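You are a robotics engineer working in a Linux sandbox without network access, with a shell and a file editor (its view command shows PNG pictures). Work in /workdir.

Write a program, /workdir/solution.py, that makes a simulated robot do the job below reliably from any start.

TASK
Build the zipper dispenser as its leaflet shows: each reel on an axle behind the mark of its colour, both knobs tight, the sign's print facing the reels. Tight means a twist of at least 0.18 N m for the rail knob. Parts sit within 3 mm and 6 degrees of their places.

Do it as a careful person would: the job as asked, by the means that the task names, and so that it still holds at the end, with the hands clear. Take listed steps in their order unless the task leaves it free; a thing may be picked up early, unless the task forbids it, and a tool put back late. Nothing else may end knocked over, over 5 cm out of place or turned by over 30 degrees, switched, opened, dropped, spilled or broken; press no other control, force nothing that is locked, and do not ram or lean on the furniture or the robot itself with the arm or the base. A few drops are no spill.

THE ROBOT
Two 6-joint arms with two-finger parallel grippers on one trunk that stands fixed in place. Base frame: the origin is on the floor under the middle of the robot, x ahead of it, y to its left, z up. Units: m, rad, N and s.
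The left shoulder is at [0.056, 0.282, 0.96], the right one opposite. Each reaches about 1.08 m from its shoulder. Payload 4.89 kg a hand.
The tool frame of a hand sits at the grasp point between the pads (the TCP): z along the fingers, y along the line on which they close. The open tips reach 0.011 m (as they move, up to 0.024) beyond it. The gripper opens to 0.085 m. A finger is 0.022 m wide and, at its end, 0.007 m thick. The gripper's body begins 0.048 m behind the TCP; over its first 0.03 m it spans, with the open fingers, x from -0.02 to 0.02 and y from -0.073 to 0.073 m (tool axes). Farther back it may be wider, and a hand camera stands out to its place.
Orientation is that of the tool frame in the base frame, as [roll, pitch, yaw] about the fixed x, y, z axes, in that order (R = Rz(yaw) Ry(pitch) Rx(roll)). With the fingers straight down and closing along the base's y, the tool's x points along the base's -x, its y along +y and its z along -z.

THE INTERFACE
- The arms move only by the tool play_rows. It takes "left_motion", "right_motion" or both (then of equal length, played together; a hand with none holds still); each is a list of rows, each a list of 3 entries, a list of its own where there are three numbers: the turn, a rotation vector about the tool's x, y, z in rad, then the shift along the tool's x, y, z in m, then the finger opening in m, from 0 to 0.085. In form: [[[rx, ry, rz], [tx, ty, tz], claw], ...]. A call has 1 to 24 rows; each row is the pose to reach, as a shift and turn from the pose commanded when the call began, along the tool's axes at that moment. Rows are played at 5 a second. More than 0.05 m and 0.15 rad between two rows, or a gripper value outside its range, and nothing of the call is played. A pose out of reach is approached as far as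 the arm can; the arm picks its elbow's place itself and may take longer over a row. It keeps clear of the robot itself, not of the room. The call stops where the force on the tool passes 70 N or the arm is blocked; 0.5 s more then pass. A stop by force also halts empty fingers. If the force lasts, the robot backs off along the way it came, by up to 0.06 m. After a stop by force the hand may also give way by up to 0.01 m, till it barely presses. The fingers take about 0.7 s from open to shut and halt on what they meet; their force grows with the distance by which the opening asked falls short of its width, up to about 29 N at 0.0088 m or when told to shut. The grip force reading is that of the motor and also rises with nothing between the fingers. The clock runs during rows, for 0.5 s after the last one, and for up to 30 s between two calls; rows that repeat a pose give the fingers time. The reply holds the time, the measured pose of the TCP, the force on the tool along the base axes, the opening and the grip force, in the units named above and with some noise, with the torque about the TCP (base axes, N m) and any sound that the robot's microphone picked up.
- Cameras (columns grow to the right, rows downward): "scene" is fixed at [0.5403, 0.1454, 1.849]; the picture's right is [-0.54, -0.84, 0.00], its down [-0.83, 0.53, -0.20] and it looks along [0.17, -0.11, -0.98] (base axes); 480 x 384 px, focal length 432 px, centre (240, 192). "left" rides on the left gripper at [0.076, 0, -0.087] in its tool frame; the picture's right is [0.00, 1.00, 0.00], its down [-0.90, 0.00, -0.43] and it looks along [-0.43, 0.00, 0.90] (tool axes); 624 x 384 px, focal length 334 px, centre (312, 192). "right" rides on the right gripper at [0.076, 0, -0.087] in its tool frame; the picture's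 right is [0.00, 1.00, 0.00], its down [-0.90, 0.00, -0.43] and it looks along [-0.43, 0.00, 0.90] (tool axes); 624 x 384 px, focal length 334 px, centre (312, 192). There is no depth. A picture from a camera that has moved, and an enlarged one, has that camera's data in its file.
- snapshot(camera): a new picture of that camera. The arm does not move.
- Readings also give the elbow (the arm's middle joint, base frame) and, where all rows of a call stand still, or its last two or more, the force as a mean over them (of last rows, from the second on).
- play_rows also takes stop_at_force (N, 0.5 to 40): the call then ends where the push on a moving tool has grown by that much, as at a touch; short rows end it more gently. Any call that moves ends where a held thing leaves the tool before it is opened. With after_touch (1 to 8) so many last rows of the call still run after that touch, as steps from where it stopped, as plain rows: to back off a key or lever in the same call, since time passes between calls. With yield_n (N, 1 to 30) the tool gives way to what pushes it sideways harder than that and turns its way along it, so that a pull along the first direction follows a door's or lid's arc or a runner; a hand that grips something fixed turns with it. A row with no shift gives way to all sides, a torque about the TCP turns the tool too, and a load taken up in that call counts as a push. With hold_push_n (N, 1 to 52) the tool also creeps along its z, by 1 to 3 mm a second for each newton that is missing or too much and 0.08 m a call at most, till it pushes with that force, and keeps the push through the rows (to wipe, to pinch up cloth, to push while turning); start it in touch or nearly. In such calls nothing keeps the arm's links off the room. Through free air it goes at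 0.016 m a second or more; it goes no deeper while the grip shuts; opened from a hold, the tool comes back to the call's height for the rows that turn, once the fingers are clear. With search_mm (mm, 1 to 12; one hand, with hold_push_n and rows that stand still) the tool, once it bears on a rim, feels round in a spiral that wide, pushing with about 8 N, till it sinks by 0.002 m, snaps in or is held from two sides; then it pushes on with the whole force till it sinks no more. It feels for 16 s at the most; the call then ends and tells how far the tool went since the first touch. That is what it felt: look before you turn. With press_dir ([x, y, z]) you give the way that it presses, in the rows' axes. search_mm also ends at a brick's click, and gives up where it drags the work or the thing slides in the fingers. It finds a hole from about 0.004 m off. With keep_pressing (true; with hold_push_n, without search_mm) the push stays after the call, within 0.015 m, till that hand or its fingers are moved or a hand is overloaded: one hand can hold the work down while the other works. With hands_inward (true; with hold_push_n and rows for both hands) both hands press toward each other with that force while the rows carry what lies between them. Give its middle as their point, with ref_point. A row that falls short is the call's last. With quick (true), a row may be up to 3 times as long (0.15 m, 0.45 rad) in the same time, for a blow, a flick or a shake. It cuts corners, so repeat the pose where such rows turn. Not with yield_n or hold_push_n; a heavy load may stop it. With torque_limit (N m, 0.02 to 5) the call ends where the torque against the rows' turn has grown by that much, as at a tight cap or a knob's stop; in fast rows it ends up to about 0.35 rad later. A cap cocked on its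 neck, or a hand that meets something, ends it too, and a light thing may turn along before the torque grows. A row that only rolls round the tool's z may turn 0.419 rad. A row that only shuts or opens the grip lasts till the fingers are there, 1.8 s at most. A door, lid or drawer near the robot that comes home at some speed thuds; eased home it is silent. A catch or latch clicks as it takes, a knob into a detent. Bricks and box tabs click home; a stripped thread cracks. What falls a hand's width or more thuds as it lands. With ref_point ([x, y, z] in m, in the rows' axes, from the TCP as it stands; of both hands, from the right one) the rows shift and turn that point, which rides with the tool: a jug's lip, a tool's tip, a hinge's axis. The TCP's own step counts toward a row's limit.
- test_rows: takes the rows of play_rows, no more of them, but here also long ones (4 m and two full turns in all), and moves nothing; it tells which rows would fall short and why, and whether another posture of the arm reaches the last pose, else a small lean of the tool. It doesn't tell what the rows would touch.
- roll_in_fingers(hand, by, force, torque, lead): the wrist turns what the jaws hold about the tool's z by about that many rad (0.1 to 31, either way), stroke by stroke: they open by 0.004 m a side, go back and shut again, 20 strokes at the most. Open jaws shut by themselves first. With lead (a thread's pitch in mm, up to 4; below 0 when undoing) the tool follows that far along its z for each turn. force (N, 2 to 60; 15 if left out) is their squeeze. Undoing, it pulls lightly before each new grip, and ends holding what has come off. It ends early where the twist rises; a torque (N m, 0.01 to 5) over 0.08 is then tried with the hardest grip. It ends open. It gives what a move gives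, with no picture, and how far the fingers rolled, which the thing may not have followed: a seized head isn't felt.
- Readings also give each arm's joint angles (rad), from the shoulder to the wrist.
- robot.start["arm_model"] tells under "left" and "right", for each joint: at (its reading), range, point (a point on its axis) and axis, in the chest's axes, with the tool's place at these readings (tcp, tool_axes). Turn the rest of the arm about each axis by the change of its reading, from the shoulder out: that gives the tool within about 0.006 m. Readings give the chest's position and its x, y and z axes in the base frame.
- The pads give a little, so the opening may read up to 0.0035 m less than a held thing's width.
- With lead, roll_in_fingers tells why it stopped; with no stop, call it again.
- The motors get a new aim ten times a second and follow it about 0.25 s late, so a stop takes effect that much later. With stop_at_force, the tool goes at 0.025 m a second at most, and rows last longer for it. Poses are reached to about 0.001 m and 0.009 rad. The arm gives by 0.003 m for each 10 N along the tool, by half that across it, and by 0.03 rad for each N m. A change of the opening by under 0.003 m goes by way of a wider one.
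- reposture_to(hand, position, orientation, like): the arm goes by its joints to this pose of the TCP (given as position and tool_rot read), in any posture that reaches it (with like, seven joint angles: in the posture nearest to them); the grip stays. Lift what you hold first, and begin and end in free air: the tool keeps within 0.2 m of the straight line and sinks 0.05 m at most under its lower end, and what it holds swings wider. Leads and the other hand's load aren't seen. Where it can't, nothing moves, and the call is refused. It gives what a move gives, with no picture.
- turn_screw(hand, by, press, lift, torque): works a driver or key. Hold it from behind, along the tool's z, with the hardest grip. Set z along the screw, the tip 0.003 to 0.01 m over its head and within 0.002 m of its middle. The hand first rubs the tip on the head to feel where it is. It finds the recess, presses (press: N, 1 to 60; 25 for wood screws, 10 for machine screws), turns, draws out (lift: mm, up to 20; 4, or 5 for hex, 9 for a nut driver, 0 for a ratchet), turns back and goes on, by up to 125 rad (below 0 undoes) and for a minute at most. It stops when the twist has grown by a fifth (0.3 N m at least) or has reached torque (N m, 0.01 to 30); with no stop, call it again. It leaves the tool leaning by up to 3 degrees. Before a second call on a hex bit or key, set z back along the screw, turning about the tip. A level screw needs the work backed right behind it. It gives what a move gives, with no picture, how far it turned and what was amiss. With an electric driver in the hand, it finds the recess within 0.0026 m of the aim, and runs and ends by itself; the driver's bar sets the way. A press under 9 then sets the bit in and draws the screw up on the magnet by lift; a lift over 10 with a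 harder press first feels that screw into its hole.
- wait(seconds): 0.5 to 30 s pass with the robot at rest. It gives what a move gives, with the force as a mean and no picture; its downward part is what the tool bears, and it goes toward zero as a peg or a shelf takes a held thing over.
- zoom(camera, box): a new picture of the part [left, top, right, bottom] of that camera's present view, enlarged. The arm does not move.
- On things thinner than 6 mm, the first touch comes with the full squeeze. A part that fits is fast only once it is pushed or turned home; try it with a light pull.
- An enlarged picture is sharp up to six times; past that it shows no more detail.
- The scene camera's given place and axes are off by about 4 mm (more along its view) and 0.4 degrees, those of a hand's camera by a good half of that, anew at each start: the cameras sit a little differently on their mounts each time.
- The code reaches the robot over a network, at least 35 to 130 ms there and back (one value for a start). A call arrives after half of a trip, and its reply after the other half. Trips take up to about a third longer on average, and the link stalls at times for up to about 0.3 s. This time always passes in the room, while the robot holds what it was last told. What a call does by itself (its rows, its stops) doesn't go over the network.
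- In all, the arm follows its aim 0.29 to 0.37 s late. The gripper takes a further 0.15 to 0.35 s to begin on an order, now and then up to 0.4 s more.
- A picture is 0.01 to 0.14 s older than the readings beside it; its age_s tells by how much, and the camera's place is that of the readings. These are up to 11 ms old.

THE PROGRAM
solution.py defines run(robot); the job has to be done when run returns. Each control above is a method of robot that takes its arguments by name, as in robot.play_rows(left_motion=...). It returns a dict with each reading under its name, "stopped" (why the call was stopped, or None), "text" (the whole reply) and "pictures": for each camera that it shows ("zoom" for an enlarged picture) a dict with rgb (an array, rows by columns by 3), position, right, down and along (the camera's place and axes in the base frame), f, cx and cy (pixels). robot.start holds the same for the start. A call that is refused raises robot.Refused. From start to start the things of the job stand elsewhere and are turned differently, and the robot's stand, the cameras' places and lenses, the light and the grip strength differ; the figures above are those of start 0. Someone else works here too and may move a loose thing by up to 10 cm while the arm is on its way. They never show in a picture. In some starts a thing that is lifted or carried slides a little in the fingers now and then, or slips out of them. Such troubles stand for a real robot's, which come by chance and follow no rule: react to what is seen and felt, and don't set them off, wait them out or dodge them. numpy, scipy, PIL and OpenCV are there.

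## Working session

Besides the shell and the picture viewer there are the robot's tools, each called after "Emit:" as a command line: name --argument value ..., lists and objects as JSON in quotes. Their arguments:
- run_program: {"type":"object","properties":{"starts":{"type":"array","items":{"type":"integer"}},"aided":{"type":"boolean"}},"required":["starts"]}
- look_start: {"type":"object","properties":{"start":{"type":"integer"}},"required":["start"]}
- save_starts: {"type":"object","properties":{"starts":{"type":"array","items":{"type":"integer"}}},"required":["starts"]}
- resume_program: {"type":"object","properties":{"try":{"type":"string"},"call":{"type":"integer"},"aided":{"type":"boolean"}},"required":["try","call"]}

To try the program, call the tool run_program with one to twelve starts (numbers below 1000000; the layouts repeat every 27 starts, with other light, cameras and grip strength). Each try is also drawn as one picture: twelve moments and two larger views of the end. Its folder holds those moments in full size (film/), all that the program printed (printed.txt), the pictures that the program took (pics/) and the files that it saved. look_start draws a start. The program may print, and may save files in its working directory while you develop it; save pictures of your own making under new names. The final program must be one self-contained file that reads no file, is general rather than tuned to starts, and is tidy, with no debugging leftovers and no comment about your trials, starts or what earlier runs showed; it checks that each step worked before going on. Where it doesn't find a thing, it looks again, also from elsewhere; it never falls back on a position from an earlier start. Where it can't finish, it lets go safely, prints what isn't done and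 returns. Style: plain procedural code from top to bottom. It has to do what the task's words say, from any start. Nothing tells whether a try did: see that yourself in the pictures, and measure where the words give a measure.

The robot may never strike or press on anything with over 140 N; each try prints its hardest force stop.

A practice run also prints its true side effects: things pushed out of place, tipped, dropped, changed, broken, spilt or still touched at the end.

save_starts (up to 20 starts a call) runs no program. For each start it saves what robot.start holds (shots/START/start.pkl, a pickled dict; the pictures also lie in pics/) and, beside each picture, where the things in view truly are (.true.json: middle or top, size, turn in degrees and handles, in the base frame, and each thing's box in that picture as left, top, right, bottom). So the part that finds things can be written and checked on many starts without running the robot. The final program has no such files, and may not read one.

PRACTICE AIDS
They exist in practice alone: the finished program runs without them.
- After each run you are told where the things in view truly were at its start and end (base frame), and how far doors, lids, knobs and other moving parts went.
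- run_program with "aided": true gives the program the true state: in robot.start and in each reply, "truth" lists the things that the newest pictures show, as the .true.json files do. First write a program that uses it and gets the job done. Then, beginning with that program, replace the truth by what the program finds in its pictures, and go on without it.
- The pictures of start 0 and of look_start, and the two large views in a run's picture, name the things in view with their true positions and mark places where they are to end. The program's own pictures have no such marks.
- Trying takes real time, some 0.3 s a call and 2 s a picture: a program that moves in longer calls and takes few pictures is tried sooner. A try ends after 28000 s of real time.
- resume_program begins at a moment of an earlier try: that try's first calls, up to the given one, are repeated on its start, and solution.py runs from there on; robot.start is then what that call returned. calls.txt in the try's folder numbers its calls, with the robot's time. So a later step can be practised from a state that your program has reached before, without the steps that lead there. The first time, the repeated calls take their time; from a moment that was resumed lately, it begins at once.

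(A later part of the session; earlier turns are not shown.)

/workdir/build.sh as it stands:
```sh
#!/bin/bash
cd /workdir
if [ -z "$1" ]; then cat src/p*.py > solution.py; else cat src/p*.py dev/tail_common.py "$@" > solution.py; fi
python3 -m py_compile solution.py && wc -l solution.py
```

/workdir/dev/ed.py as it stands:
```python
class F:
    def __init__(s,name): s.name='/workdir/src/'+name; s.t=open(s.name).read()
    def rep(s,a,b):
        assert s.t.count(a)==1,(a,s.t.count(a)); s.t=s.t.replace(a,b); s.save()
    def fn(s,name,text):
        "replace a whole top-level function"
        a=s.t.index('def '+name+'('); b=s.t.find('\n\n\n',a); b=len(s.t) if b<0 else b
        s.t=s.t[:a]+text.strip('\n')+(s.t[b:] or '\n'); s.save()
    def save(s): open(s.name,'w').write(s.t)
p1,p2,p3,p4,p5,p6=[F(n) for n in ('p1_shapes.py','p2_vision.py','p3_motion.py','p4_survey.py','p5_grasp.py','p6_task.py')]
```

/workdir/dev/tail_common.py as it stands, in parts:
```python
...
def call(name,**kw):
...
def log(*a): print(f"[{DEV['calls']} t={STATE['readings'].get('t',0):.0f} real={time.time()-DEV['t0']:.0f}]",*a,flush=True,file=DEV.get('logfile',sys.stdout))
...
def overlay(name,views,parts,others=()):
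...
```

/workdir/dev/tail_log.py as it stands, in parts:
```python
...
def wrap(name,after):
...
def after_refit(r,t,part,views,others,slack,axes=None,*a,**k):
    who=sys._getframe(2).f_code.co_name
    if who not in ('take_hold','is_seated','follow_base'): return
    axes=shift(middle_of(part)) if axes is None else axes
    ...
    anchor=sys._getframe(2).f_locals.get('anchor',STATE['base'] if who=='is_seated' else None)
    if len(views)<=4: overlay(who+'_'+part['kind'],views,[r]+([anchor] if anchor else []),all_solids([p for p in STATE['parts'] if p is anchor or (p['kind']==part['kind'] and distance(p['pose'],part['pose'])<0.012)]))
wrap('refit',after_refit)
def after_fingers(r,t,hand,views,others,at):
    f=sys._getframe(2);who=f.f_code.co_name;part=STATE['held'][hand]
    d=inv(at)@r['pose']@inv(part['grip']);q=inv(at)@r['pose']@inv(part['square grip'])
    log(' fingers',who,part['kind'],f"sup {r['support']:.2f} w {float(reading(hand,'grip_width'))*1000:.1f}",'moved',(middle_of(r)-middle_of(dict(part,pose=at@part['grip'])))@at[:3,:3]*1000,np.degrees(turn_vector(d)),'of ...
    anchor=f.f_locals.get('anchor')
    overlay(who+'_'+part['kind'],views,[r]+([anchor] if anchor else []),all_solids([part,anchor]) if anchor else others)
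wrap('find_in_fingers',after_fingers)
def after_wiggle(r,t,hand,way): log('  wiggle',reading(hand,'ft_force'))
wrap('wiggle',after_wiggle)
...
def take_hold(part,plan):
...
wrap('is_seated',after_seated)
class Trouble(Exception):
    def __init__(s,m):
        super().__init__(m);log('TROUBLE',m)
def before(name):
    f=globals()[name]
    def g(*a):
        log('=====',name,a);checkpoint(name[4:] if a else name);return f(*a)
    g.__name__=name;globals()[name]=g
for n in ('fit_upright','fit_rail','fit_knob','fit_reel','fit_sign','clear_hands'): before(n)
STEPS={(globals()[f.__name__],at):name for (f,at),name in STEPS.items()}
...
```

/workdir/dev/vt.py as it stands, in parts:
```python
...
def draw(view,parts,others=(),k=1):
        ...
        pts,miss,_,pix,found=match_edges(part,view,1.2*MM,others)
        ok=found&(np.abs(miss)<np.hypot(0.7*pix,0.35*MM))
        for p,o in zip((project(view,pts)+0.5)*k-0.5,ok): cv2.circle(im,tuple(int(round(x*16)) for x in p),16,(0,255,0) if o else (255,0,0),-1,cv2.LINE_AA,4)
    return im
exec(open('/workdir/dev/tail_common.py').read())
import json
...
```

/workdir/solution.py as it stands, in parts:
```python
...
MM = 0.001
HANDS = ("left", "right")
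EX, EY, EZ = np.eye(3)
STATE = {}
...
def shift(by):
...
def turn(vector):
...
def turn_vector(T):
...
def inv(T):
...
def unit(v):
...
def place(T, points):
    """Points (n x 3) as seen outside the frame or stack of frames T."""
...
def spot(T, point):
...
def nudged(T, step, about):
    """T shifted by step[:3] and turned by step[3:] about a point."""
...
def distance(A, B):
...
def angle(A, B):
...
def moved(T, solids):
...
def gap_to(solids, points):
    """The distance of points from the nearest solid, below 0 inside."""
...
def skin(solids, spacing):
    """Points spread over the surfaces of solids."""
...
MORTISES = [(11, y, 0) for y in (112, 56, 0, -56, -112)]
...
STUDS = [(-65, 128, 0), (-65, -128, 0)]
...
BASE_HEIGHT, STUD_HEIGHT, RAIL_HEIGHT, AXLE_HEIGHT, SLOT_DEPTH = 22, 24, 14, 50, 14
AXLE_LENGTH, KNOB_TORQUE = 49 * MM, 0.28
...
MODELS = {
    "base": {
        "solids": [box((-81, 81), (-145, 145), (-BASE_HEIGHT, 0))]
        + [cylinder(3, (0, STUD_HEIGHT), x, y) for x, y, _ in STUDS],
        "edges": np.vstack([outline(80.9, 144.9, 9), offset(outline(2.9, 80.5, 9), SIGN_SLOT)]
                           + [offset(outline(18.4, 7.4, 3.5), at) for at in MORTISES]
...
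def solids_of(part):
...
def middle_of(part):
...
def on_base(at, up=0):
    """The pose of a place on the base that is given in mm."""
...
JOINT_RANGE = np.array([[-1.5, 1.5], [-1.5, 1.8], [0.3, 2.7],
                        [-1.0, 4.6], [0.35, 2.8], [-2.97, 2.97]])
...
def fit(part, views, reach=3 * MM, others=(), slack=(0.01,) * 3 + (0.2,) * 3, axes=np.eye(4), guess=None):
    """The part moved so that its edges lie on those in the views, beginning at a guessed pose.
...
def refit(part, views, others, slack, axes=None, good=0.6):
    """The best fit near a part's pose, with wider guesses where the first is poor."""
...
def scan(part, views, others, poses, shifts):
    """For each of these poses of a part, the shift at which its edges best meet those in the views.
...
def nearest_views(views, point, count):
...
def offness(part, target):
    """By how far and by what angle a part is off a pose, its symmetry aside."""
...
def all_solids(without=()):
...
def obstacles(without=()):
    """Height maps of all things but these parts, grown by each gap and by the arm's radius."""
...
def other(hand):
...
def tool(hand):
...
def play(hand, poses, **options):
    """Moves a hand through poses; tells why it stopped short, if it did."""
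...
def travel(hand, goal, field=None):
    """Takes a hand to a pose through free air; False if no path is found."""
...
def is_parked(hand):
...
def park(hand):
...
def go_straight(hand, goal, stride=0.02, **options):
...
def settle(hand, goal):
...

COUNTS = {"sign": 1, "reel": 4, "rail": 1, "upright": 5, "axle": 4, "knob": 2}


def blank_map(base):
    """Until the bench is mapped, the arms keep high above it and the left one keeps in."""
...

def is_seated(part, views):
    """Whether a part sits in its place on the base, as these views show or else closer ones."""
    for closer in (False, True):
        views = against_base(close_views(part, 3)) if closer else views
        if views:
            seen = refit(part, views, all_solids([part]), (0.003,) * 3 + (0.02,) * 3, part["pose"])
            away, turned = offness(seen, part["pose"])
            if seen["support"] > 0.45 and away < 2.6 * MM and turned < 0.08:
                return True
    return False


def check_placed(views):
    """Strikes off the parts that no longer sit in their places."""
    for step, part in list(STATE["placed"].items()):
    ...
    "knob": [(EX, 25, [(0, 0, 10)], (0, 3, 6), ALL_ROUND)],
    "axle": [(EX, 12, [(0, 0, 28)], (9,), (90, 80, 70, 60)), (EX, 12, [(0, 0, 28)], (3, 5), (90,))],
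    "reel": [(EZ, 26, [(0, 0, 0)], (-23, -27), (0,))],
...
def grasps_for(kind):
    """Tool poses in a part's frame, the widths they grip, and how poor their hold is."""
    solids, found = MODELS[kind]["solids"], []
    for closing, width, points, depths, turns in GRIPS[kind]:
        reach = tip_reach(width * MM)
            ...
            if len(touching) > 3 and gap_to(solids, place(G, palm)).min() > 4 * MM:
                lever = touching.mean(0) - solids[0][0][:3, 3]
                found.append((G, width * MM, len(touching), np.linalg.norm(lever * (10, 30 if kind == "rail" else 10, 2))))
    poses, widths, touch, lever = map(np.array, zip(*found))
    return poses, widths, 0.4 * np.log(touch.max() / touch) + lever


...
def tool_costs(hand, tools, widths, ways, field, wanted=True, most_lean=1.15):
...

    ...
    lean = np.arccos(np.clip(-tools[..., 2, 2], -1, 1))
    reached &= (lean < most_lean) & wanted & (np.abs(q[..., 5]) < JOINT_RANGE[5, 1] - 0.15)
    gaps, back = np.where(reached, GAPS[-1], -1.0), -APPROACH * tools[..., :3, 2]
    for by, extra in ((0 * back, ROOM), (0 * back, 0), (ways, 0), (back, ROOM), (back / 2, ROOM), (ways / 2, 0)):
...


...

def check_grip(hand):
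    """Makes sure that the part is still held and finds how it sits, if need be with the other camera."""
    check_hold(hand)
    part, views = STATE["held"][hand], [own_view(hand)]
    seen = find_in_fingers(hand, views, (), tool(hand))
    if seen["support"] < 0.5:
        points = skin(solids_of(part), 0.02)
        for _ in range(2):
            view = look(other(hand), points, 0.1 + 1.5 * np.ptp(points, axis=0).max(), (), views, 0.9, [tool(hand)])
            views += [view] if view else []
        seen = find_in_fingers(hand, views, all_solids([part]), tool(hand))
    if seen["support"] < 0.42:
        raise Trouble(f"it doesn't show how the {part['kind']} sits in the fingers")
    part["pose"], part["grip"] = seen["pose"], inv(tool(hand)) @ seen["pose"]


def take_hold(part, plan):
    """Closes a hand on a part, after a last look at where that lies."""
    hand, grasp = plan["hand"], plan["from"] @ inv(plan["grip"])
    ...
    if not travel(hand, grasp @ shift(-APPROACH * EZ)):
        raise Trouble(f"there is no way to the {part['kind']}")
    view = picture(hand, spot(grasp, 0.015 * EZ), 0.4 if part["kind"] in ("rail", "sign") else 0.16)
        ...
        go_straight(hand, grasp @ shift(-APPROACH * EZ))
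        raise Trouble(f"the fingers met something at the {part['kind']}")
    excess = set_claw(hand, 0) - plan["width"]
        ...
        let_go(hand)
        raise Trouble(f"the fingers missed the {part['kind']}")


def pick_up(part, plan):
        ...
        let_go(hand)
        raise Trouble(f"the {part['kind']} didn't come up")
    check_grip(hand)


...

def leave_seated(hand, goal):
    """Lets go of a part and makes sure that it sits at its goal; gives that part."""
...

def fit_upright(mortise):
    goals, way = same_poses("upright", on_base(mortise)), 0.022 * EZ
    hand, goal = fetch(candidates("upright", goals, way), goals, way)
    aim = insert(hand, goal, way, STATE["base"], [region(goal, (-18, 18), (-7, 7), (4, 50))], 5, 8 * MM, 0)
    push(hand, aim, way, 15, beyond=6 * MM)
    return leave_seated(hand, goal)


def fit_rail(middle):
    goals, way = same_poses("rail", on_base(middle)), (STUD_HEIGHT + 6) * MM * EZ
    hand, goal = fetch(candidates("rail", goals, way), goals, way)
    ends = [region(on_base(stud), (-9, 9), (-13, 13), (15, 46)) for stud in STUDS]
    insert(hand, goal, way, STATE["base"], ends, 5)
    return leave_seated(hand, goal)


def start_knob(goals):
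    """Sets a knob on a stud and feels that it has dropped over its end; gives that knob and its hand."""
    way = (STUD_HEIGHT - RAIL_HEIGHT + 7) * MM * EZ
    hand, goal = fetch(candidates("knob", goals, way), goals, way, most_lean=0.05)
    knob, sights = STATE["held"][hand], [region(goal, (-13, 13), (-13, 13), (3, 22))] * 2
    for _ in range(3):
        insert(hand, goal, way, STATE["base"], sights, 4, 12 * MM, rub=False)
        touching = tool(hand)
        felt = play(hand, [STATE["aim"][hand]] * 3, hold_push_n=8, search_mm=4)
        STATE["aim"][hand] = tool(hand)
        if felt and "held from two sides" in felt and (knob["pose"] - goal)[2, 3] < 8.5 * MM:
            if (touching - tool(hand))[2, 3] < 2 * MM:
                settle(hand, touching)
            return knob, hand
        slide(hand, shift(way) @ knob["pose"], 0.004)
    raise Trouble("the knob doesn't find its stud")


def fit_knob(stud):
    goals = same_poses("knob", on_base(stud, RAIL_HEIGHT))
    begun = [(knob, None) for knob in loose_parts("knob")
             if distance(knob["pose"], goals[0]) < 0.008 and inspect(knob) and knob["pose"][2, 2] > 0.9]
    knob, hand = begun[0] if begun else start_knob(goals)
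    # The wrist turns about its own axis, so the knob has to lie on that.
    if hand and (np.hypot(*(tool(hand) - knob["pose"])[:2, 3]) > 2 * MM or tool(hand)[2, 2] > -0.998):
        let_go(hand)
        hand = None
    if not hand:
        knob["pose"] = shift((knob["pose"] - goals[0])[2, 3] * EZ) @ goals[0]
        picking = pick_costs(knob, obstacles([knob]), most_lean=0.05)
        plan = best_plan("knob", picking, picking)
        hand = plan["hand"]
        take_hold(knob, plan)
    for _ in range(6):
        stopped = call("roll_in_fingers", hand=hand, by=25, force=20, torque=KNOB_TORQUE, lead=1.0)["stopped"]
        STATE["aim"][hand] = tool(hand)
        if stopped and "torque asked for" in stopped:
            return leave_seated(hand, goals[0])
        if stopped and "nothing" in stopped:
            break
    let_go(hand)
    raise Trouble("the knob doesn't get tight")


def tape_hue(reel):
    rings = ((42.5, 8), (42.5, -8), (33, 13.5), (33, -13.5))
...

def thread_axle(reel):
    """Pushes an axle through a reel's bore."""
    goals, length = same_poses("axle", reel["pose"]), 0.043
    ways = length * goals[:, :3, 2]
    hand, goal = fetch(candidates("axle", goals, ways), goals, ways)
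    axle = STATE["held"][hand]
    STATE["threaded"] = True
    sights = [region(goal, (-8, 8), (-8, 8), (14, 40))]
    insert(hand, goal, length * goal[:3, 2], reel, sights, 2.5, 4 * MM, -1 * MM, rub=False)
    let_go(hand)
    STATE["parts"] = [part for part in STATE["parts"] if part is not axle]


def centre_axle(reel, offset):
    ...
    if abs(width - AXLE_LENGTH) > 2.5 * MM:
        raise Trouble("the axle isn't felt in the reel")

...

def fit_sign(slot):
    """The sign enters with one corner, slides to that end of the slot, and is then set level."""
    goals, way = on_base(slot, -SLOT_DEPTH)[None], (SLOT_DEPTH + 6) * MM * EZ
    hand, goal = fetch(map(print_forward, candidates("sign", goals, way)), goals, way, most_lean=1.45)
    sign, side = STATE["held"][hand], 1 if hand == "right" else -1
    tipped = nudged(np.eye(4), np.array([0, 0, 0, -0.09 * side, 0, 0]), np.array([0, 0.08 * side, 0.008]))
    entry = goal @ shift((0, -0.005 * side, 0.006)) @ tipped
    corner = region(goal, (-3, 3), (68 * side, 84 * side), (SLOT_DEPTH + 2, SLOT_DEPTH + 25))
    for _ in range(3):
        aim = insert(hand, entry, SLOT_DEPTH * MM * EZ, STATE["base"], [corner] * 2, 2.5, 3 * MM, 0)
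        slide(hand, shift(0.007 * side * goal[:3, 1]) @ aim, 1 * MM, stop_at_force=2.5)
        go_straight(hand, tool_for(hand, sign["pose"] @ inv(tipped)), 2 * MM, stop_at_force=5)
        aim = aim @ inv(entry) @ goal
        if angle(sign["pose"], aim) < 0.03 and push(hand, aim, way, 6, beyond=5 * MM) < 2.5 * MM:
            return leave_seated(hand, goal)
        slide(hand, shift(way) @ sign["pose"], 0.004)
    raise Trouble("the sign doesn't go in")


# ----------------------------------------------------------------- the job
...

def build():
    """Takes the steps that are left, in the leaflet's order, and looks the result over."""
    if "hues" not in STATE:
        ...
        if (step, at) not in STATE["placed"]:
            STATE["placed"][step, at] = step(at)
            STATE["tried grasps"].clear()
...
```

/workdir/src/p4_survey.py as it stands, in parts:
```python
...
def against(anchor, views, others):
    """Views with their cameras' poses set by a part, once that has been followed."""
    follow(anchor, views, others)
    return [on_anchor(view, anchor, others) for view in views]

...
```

```bash
cd /workdir; cat > /tmp/e.py <<'EOF'
exec(open('/workdir/dev/ed.py').read())
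# ---- p3
p3.rep('''class Trouble(Exception):
    """A step went wrong; the bench is looked over before the next try."""
''','''class Trouble(Exception):
    """A step went wrong.  Before the next try the part that it names is looked at, or else the whole bench."""

    def __init__(self, text, part=None):
        super().__init__(text)
        self.part = part
''')
# ---- p4
p4.fn('follow','''
def follow(anchor, views, others, guess, least=0):
    """Moves a part that was pushed along the bench by least or more to where the views show it; False if they don't."""
    seen = refit(dict(anchor, pose=guess), views, others, (0.003, 0.003, 1e-4, 1e-4, 1e-4, 0.015))
    away, turned = offness(seen, anchor["pose"])
    if seen["support"] > 0.45 and away + 0.1 * turned >= least:
        anchor["pose"] = seen["pose"]
        for part in riders().values():
            part["pose"] = STATE["base"]["pose"] @ part["seat"]
    return seen["support"] > 0.45
''')
p4.rep("    follow(anchor, views, others)\n","    follow(anchor, views, others, anchor[\"pose\"], 2.5 * MM)\n")
p4.fn('is_seated','''
def is_seated(part, views):
    """Whether a part sits at its seat on the base, as these views show or else closer ones."""
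    for closer in (False, True):
        views = against_base(close_views(part, 3)) if closer else views
        part["pose"], others = STATE["base"]["pose"] @ part["seat"], all_solids([part])
        if views:
            fits = [refit(part, views, others, (0.003,) * 3 + (0.02,) * 3, part["pose"])]
            seen = max(fits + leaning_fits(part, views, others, (0.001,) * 3 + (0.01,) * 3), key=lambda p: p["support"])
            away = np.linalg.norm(middle_of(seen) - middle_of(part))
            if seen["support"] > 0.42 and away < SEATED[part["kind"]] * MM and offness(seen, part["pose"])[1] < 0.08:
                return True
    return False
''')
p4.rep('''COUNTS = {"sign": 1, "reel": 4, "rail": 1, "upright": 5, "axle": 4, "knob": 2}
''','''COUNTS = {"sign": 1, "reel": 4, "rail": 1, "upright": 5, "axle": 4, "knob": 2}
# How far from its seat a part may seem (mm); the height of a black knob shows poorly.
SEATED = {"upright": 2.8, "rail": 2.8, "knob": 4.5, "reel": 2.8, "sign": 2.2}
''')
# ---- p5
p5.rep('''"axle": [(EX, 12, [(0, 0, 28)], (9,), (90, 80, 70, 60)), (EX, 12, [(0, 0, 28)], (3, 5), (90,))],''',
       '''"axle": [(EX, 12, [(0, 0, 29)], (6,), (90, 80, 70, 60)), (EX, 12, [(0, 0, 29)], (3,), (90,))],''')
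p5.rep('''                lever = touching.mean(0) - solids[0][0][:3, 3]
                found.append((G, width * MM, len(touching), np.linalg.norm(lever * (10, 30 if kind == "rail" else 10, 2))))
    poses, widths, touch, lever = map(np.array, zip(*found))
    return poses, widths, 0.4 * np.log(touch.max() / touch) + lever
''','''                lever = np.linalg.norm((touching.mean(0) - middle) * (10, 30 if kind == "rail" else 10, 2))
                behind_fingers = max(-spot(inv(G), middle)[0], 0)
                found.append((G, width * MM, len(touching), lever + 10 * behind_fingers))
    poses, widths, touch, costs = map(np.array, zip(*found))
    return poses, widths, 0.4 * np.log(touch.max() / touch) + costs
''')
p5.rep('''    solids, found = MODELS[kind]["solids"], []
''','''    solids, middle, found = MODELS[kind]["solids"], middle_of({"kind": kind, "pose": np.eye(4)}), []
''')
p5.rep('''    reached &= (lean < most_lean) & wanted & (np.abs(q[..., 5]) < JOINT_RANGE[5, 1] - 0.15)
''','''    reached &= (lean < most_lean) & wanted & (q[..., 2] > 0.33) & (np.abs(q[..., 5]) < JOINT_RANGE[5, 1] - 0.15)
''')
p5.fn('find_in_fingers','''
def find_in_fingers(hand, views, others, at, good):
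    """The held part as these views show it, its hand being at that pose, and whether it has slipped.

    A slip has to explain the views clearly better than the grip as it was.
    """
    part, slack = STATE["held"][hand], play_in_fingers(hand)
    part = dict(part, pose=at @ part["grip"])
    still = fit(part, views, 2.5 * MM, others, slack * (0.25, 0.8, 0.25, 0.5, 0.15, 0.5), at)
    best = still if still["support"] >= good else refit(part, views, others, slack, at, good)
    if best["support"] < min(good, 0.7):
        grip = part["grip"] if excess_width(hand) > 2 * MM else part["square grip"]
        poses = [at @ nudged(grip, np.r_[0, 0, 0, a * EY], 0.01 * EZ) for a in np.radians(np.arange(-96, 97, 4))]
        shifts = np.array([(x, 0, z) for x in range(-26, 27, 2) for z in range(-26, 31, 2)]) * MM @ at[:3, :3].T
        pads = place(at, np.array([(x, 0, z) for x in (-10, 0, 10) for z in range(-12, 25, 4)]) * MM)
        for T in scan(best, views, others, poses, shifts)[:12]:
            tried = fit(dict(part, pose=T), views, 3 * MM, others, slack, at)
            if tried["support"] > best["support"] + 0.08 and gap_to(solids_of(tried), pads).min() < 5 * MM:
                best = tried
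    slipped = best["support"] > max(still["support"] + 0.08, 0.42)
    return best if slipped else still, slipped
''')
p5.fn('check_grip','''
def check_grip(hand):
    """Makes sure that the part is still held; where it may have slipped, the other camera looks too."""
    check_hold(hand)
    part, views = STATE["held"][hand], [dict(own_view(hand), slack=0.2 * MM)]
    seen, slipped = find_in_fingers(hand, views, all_solids([part]), tool(hand), 0.6)
    if slipped or (seen["shown"] > 30 and seen["support"] < 0.42):
        points = skin(solids_of(part), 0.02)
        for _ in range(2):
            view = look(other(hand), points, 0.1 + 1.5 * np.ptp(points, axis=0).max(), (), views, 0.9, [tool(hand)])
            views += [dict(view, slack=1.2 * MM)] if view else []
        seen, slipped = find_in_fingers(hand, views, all_solids([part]), tool(hand), 0.7)
        park(other(hand))
    if seen["shown"] > 30 and seen["support"] < 0.38:
        raise Trouble(f"it doesn't show how the {part['kind']} sits in the fingers", part)
    if slipped:
        part["pose"], part["grip"] = seen["pose"], inv(tool(hand)) @ seen["pose"]
''')
p5.rep('''raise Trouble(f"there is no way to the {part['kind']}")''','''raise Trouble(f"there is no way to the {part['kind']}", part)''')
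p5.rep('''raise Trouble(f"the fingers met something at the {part['kind']}")''','''raise Trouble(f"the fingers met something at the {part['kind']}", part)''')
p5.rep('''raise Trouble(f"the fingers missed the {part['kind']}")''','''raise Trouble(f"the fingers missed the {part['kind']}", part)''')
p5.rep('''raise Trouble(f"the {part['kind']} didn't come up")''','''raise Trouble(f"the {part['kind']} didn't come up", part)''')
p5.fn('carry','''
def is_near(hand, T):
    """Whether a small move of the hand puts its part at T."""
    return distance(tool(hand), tool_for(hand, T)) < 8 * MM and angle(tool(hand), tool_for(hand, T)) < 0.11


def carry(hand, goal, way):
    """Brings the held part to where its straight way to the goal begins; tells what stopped it there, if anything."""
    part = STATE["held"][hand]
    for _ in range(4):
        halts = (shift(way + more * unit(way)) @ goal for more in (0.015, 0.005))
        halt = next((T for T in halts if travel(hand, tool_for(hand, T))), None)
        if halt is None:
            raise Trouble(f"there is no way for the {part['kind']}", part)
        check_grip(hand)
        if is_near(hand, halt):
            settle(hand, tool_for(hand, halt))
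            return slide(hand, shift(way) @ goal, 0.004, stop_at_force=4)
    raise Trouble(f"the {part['kind']} keeps slipping in the fingers", part)
''')
p5.fn('line_up','''
def take_aim(hand, anchor, seat, sights):
    """Where the hand's own readings have the held part's seat on an anchor, as both cameras see these two.

    sights are sets of points that the other hand is to look at.
    """
    part = STATE["held"][hand]
    others, views = all_solids([part, anchor]), [own_view(hand)]
    for points in sights:
        view = look(other(hand), points, 0.17, (), views, 0.9, [tool(hand), tool_for(hand, anchor["pose"] @ seat)])
        views += [view] if view else []
    views = against(anchor, views, others + solids_of(part))
    if max(view["support"] for view in views) < 0.45:
        raise Trouble(f"the {anchor['kind']} isn't where it was")
    at = views[0]["correction"] @ tool(hand)
    seen, slipped = find_in_fingers(hand, views, others + solids_of(anchor), at, 0.8)
    if seen["support"] > 0.42 and (slipped or len(views) > 1):
        part["grip"] = inv(at) @ seen["pose"]
    return inv(views[0]["correction"]) @ anchor["pose"] @ seat
''')
p5.fn('fetch','''
def fetch(parts, anchor, goals, ways, most_lean=1.15):
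    """Picks up one of these parts so that it can go to one of the goals; gives the hand and its seat on the anchor."""
    for part in parts:
        for _ in range(4):
            plan = plan_move(part, goals, ways, most_lean)
            if np.isinf(plan["cost"]):
                break
            pick_up(part, plan)
            if not plan.get("rest"):
                return plan["hand"], inv(anchor["pose"]) @ plan["to"]
            set_down(plan["hand"], plan["to"])
            if not inspect(part):
                raise Trouble(f"the {part['kind']} didn't stay where it was laid")
    raise Trouble("no such part is to be seen where it can be gripped")
''')
# ---- p6
p6.fn('insert','''
def insert(hand, anchor, seat, way, sights, force, short=2 * MM, beyond=3 * MM, rub=True):
    """Lines the held part up with its seat on an anchor and pushes it along its way, till no more than short is left.

    Gives the seat's pose as the hand's own readings have it.
    """
    part, aim = STATE["held"][hand], anchor["pose"] @ seat
    for _ in range(4):
        if not is_near(hand, shift(way) @ aim) and carry(hand, aim, way):
            slide(hand, shift(2 * way) @ aim, 0.004)
            raise Trouble(f"something is in the {part['kind']}'s way")
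        aim = take_aim(hand, anchor, seat, sights)
        if is_near(hand, shift(way) @ aim):
            settle(hand, tool_for(hand, shift(way) @ aim))
            slide(hand, shift(way) @ aim, 0.01)
            left = push(hand, aim, way, force, beyond=beyond)
            if left > short and rub:
                wiggle(hand, way)
                left = push(hand, aim, way, force, beyond=beyond)
            if left < short:
                return aim
            slide(hand, shift(way) @ aim, 0.004)
    raise Trouble(f"the {part['kind']} doesn't go in", part)
''')
p6.fn('leave_seated','''
def leave_seated(hand, seat):
    """Lets go of a part and makes sure that it sits at its seat on the base; gives that part."""
    part = STATE["held"][hand]
    let_go(hand)
    part.update(seat=seat, pose=STATE["base"]["pose"] @ seat)
    views = [picture(either, middle_of(part), 0.22) for either in HANDS if not is_parked(either)]
    if not is_seated(part, against_base(views)):
        raise Trouble(f"the {part['kind']} doesn't sit in its place", part)
    return part


def join_base(part):
    """Counts a part that is fast on the base as a piece of it; gives that part."""
    model, own = STATE["base"]["model"], MODELS[part["kind"]]
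    model["solids"] = model["solids"] + moved(part["seat"], own["solids"])
    if part["kind"] == "upright":
        model["edges"] = np.vstack([model["edges"], offset(own["edges"], part["seat"][:3, 3] / MM)])
    forget(part)
    return part
''')
p6.fn('fit_upright','''
def fit_upright(mortise):
    base, goals, way = STATE["base"], same_poses("upright", on_base(mortise)), 0.022 * EZ
    hand, seat = fetch(candidates("upright", goals, way), base, goals, way)
    aim = insert(hand, base, seat, way, [region(goals[0], (-18, 18), (-7, 7), (4, 50))], 5, 8 * MM, 0)
    push(hand, aim, way, 15, beyond=6 * MM)
    return join_base(leave_seated(hand, seat))
''')
p6.fn('fit_rail','''
def fit_rail(middle):
    base, goals, way = STATE["base"], same_poses("rail", on_base(middle)), (STUD_HEIGHT + 6) * MM * EZ
    hand, seat = fetch(candidates("rail", goals, way), base, goals, way)
    insert(hand, base, seat, way, [region(on_base(stud), (-9, 9), (-13, 13), (15, 46)) for stud in STUDS], 5)
    return join_base(leave_seated(hand, seat))
''')
p6.fn('start_knob','''
def start_knob(goals):
    """Sets a knob on a stud and feels that it has dropped over its end; gives that knob and its hand."""
    base, way = STATE["base"], (STUD_HEIGHT - RAIL_HEIGHT + 7) * MM * EZ
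    hand, seat = fetch(candidates("knob", goals, way), base, goals, way, most_lean=0.05)
    knob, sights = STATE["held"][hand], [region(goals[0], (-13, 13), (-13, 13), (3, 22))] * 2
    for _ in range(3):
        aim = insert(hand, base, seat, way, sights, 4, 12 * MM, rub=False)
        touching = tool(hand)
        felt = play(hand, [STATE["aim"][hand]] * 3, hold_push_n=8, search_mm=4)
        STATE["aim"][hand] = tool(hand)
        if felt and "held from two sides" in felt and (knob["pose"] - aim)[2, 3] < 8.5 * MM:
            if (touching - tool(hand))[2, 3] < 2 * MM:
                settle(hand, touching)
            return knob, hand
        slide(hand, shift(way) @ knob["pose"], 0.004)
    raise Trouble("the knob doesn't find its stud", knob)
''')
p6.fn('fit_knob','''
def fit_knob(stud):
    seat = shift((np.array(stud) + RAIL_HEIGHT * EZ) * MM)
    goals = same_poses("knob", STATE["base"]["pose"] @ seat)
    begun = [(knob, None) for knob in loose_parts("knob")
             if distance(knob["pose"], goals[0]) < 0.008 and inspect(knob) and knob["pose"][2, 2] > 0.9]
    knob, hand = begun[0] if begun else start_knob(goals)
    # The wrist turns about its own axis, so the knob has to lie on that.
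    if hand and (np.hypot(*(tool(hand) - knob["pose"])[:2, 3]) > 2 * MM or tool(hand)[2, 2] > -0.998):
        let_go(hand)
        hand = None
    if not hand:
        knob["pose"] = shift(knob["pose"][:3, 3])
        picking = pick_costs(knob, obstacles([knob]), most_lean=0.05)
        plan = best_plan("knob", picking, picking)
        hand = plan["hand"]
        take_hold(knob, plan)
    for _ in range(6):
        stopped = call("roll_in_fingers", hand=hand, by=25, force=20, torque=KNOB_TORQUE, lead=1.0)["stopped"]
        STATE["aim"][hand] = tool(hand)
        if stopped and "torque asked for" in stopped:
            return join_base(leave_seated(hand, seat))
        if stopped and "nothing" in stopped:
            break
    let_go(hand)
    raise Trouble("the knob doesn't get tight", knob)
''')
p6.fn('thread_axle','''
def thread_axle(reel):
    """Pushes an axle through a reel's bore."""
    goals, length = same_poses("axle", reel["pose"]), 0.043
    ways = length * goals[:, :3, 2]
    hand, seat = fetch(candidates("axle", goals, ways), reel, goals, ways)
    axle, goal = STATE["held"][hand], reel["pose"] @ seat
    STATE["threaded"] = True
    sights = [region(goal, (-8, 8), (-8, 8), (14, 40))]
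    insert(hand, reel, seat, length * goal[:3, 2], sights, 2.5, 4 * MM, -1 * MM, rub=False)
    let_go(hand)
    forget(axle)
''')
p6.rep('''raise Trouble("the axle isn't felt in the reel")''','''raise Trouble("the axle isn't felt in the reel", reel)''')
p6.fn('fit_reel','''
def give_axle(reel):
    """Sees to it that an axle sits in the middle of a reel."""
    offset = axle_in(reel) if STATE["threaded"] else None
    if offset is None:
        thread_axle(reel)
        if not inspect(reel):
            raise Trouble("the reel didn't stay in its cradle")
        offset = axle_in(reel) or 0
    centre_axle(reel, offset)


def fit_reel(mark):
    base, reel, way = STATE["base"], reel_for(mark), 0.028 * EZ
    reel["seat"] = shift(np.array([MORTISES[0][0], mark[1], AXLE_HEIGHT]) * MM) @ turn(np.pi / 2 * EX)
    goal = base["pose"] @ reel["seat"]
    if not inspect(reel):
        raise Trouble("the reel isn't where it was")
    if not lies_on_base(reel):
        give_axle(reel)
    if distance(reel["pose"], goal) > SEATED["reel"] * MM:
        hand, seat = fetch([reel], base, same_poses("reel", goal), way)
        insert(hand, base, seat, way, [region(goal, (-8, 8), (18, 36), (-25, 25))], 3, rub=False)
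        leave_seated(hand, seat)
    STATE["threaded"] = False
    return reel
''')
p6.fn('fit_sign','''
def fit_sign(slot):
    """The sign enters with one corner, slides to that end of the slot, and is then set level."""
    base, goals, way = STATE["base"], on_base(slot, -SLOT_DEPTH)[None], (SLOT_DEPTH + 6) * MM * EZ
    hand, seat = fetch(map(print_forward, candidates("sign", goals, way)), base, goals, way, most_lean=1.45)
    sign, side = STATE["held"][hand], 1 if hand == "right" else -1
    tipped = nudged(np.eye(4), np.array([0, 0, 0, -0.09 * side, 0, 0]), np.array([0, 0.08 * side, 0.008]))
    entry = shift((0, -0.005 * side, 0.006)) @ tipped
    corner = region(goals[0], (-3, 3), (68 * side, 84 * side), (SLOT_DEPTH + 2, SLOT_DEPTH + 25))
    for _ in range(3):
        aim = insert(hand, base, seat @ entry, SLOT_DEPTH * MM * EZ, [corner] * 2, 2.5, 3 * MM, 0)
        slide(hand, shift(0.01 * side * base["pose"][:3, 1]) @ aim, 1 * MM, stop_at_force=1.5)
        go_straight(hand, tool_for(hand, sign["pose"] @ inv(tipped)), 2 * MM, stop_at_force=5)
        aim = aim @ inv(entry)
        if angle(sign["pose"], aim) < 0.03 and push(hand, aim, way, 5, beyond=3 * MM) < 6 * MM:
            return leave_seated(hand, seat)
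        slide(hand, shift(way) @ sign["pose"], 0.004)
    raise Trouble("the sign doesn't go in", sign)
''')
p6.rep('''def build():
''','''def take_step(step, at):
    """After a mishap with a part, a step is tried again at once if that part is found where it was left."""
    for _ in range(2):
        try:
            return step(at)
        except Trouble as trouble:
            clear_hands()
            if not (trouble.part and inspect(trouble.part)):
                raise
            print(f"Trying again: {trouble}")
    return step(at)


def build():
''')
p6.rep('STATE["placed"][step, at] = step(at)','STATE["placed"][step, at] = take_step(step, at)')
EOF
python3 /tmp/e.py
python3 - <<'EOF'
import re
t=open('/workdir/dev/tail_log.py').read()
t=t.replace("('take_hold','is_seated','follow_base')","('take_hold','is_seated','follow')")
t=t.replace("""    if len(views)<=4: overlay(who""","""    if len(views)<=4 and who!='follow': overlay(who""")
t=t.replace("""def after_fingers(r,t,hand,views,others,at):
""","""def after_fingers(r,t,hand,views,others,at,good):
    r,slipped=r
""")
t=t.replace("""log(' fingers',who,part['kind'],""","""log(' fingers',who,part['kind'],'SLIPPED' if slipped else '',f"n {r['shown']}",""")
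t=t.replace("""    def __init__(s,m):
        super().__init__(m);log('TROUBLE',m)""","""    def __init__(s,m,part=None):
        super().__init__(m);s.part=part;log('TROUBLE',m)""")
t=t.replace("""def after_wiggle""","""def after_lean(r,t,part,*a):
    if r and sys._getframe(2).f_code.co_name=='is_seated':
        b=max(r,key=lambda p:p['support']);log('  lean fit',f"sup {b['support']:.2f}",(middle_of(b)-middle_of(part))@part['pose'][:3,:3]*1000,np.degrees(turn_vector(inv(part['pose'])@b['pose'])))
wrap('leaning_fits',after_lean)
def after_wiggle""")
open('/workdir/dev/tail_log.py','w').write(t)
for f in ('tail_common.py','vt.py'):
    t=open('/workdir/dev/'+f).read().replace("ok=found&(","ok=(found>0.3)&(")
    open('/workdir/dev/'+f,'w').write(t)
EOF
echo "MOST_TRIES=3" > /tmp/run.py; ./build.sh dev/tail_log.py /tmp/run.py; python3 -m pyflakes solution.py 2>/dev/null | head; grep -n "clearance(\|gap_at" src/p[4-6]*.py
```

```text
2398 solution.py
src/p4_survey.py:62:            clearance(hand, poses_at(x), 0, field, [PARKED[other(hand)]]) >= GAPS[-1])]
src/p5_grasp.py:76:            gaps[live] = np.minimum(gaps[live], clearance(
src/p6_task.py:165:    free = clearance(hand, pinches, opening, obstacles([reel]), [PARKED[other(hand)]]) >= 2 * MM
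```

```bash
cd /workdir; cat > /tmp/t.py <<'EOF'
exec(open('/workdir/dev/vt.py').read())
restore(sorted(glob.glob('runs/018_start3/ck_435_reel.pkl'))[0])
STATE['base']['model']=dict(MODELS['base'])
for k,p in list(STATE['placed'].items()): join_base(p)
print(len(STATE['base']['model']['solids']),len(STATE['base']['model']['edges']),[p['kind'] for p in STATE['parts']])
for reel in loose_parts('reel'):
  goals=same_poses('axle',reel['pose']);ways=0.043*goals[:,:3,2]
  for ax in loose_parts('axle')[:2]:
    t=time.time();pl=plan_move(ax,goals,ways,1.15);print(pl['cost'],pl['hand'],pl['grip'][:3,3]*1000,pl.get('rest'),time.time()-t)
vs=nearest_views(STATE['map']['views'],STATE['base']['pose'][:3,3],8)
t=time.time();print(follow(STATE['base'],vs[:2],[],STATE['base']['pose']),time.time()-t)
for k in GRIPS: print(k,len(grasps_for(k)[0]),np.sort(grasps_for(k)[2])[[0,5,-1]] if len(grasps_for(k)[0])>5 else grasps_for(k)[2])
EOF
python3 /tmp/t.py; python3 - <<'EOF'
import ast,builtins,sys
src=open('/workdir/solution.py').read()
tree=ast.parse(src)
top=set(dir(builtins))
for n in ast.walk(tree):
    if isinstance(n,(ast.FunctionDef,ast.ClassDef)): top.add(n.name)
for n in tree.body:
    for m in ast.walk(n) if not isinstance(n,(ast.FunctionDef,ast.ClassDef)) else []:
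        if isinstance(m,ast.Name) and isinstance(m.ctx,ast.Store): top.add(m.id)
        if isinstance(m,ast.alias): top.add((m.asname or m.name).split('.')[0])
for f in tree.body:
    if isinstance(f,ast.FunctionDef):
        loc={m.id for m in ast.walk(f) if isinstance(m,ast.Name) and isinstance(m.ctx,ast.Store)}|{a.arg for a in ast.walk(f) if isinstance(a,ast.arg)}|{h.name for h in ast.walk(f) if isinstance(h,ast.ExceptHandler)}|{(a.asname or a.name) for a in ast.walk(f) if isinstance(a,ast.alias)}
        used={m.id for m in ast.walk(f) if isinstance(m,ast.Name) and isinstance(m.ctx,ast.Load)}
        if used-loc-top: print(f.name,'undefined',used-loc-top)
        un={m.id for m in ast.walk(f) if isinstance(m,ast.Name) and isinstance(m.ctx,ast.Store)}-used-{'_'}
        if un: print(f.name,'unused',un)
EOF
```

```text
35 1824 ['base', 'sign', 'reel', 'reel', 'reel', 'reel', 'axle', 'axle', 'axle', 'axle']
0.5285492427856897 left [28.6  0.  24.1] None 0.22455883026123047
0.5171781261693402 left [28.6  0.  24.1] None 0.19884204864501953
0.5176526982358427 left [28.6  0.  24.1] None 0.17865467071533203
0.5062815816194932 left [28.6  0.  24.1] None 0.18166613578796387
0.5207354701216289 left [28.6  0.  24.1] None 0.19295787811279297
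0.5093643535052794 left [28.6  0.  24.1] None 0.19102263450622559
0.5259787545548132 left [28.6  0.  24.1] None 0.17096590995788574
0.5146076379384638 left [28.6  0.  24.1] None 0.16863703727722168
False 2.038853168487549
upright 822 [0.  0.1 1. ]
rail 378 [0.  0.  1.5]
knob 144 [0.  0.  0.4]
axle 10 [0.  0.3 0.4]
reel 4 [0.3 0.3 0.4 0.4]
sign 196 [0.2 0.2 1.5]
```

```bash
cd /workdir; cat > dev/lint.py <<'EOF'
import ast,builtins,sys
src=open('/workdir/solution.py').read()
tree=ast.parse(src)
top=set(dir(builtins));defs=set()
for n in ast.walk(tree):
    if isinstance(n,(ast.FunctionDef,ast.ClassDef)): top.add(n.name);defs.add(n.name)
for n in tree.body:
    for m in ast.walk(n) if not isinstance(n,(ast.FunctionDef,ast.ClassDef)) else []:
        if isinstance(m,ast.Name) and isinstance(m.ctx,ast.Store): top.add(m.id);defs.add(m.id)
        if isinstance(m,ast.alias): top.add((m.asname or m.name).split('.')[0])
for f in tree.body:
    if isinstance(f,ast.FunctionDef):
        loc={m.id for m in ast.walk(f) if isinstance(m,ast.Name) and isinstance(m.ctx,ast.Store)}|{a.arg for a in ast.walk(f) if isinstance(a,ast.arg)}|{h.name for h in ast.walk(f) if isinstance(h,ast.ExceptHandler)}|{(a.asname or a.name) for a in ast.walk(f) if isinstance(a,ast.alias)}
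        used={m.id for m in ast.walk(f) if isinstance(m,ast.Name) and isinstance(m.ctx,ast.Load)}
        if used-loc-top: print(f.name,'undefined',used-loc-top)
        un={m.id for m in ast.walk(f) if isinstance(m,ast.Name) and isinstance(m.ctx,ast.Store)}-used-{'_'}
        if un: print(f.name,'unused',un)
used={m.id for m in ast.walk(tree) if isinstance(m,ast.Name) and isinstance(m.ctx,ast.Load)}
print('never used',defs-used-{'run','__init__'})
print('long lines',[i+1 for i,l in enumerate(src.split('\n')) if len(l)>120][:20])
EOF
rm -rf runs/014_* runs/015_* runs/016_* runs/017_*; df -h /workdir | tail -1
```

```text
/dev/vda        252G  7.5G   74G  10% /
```

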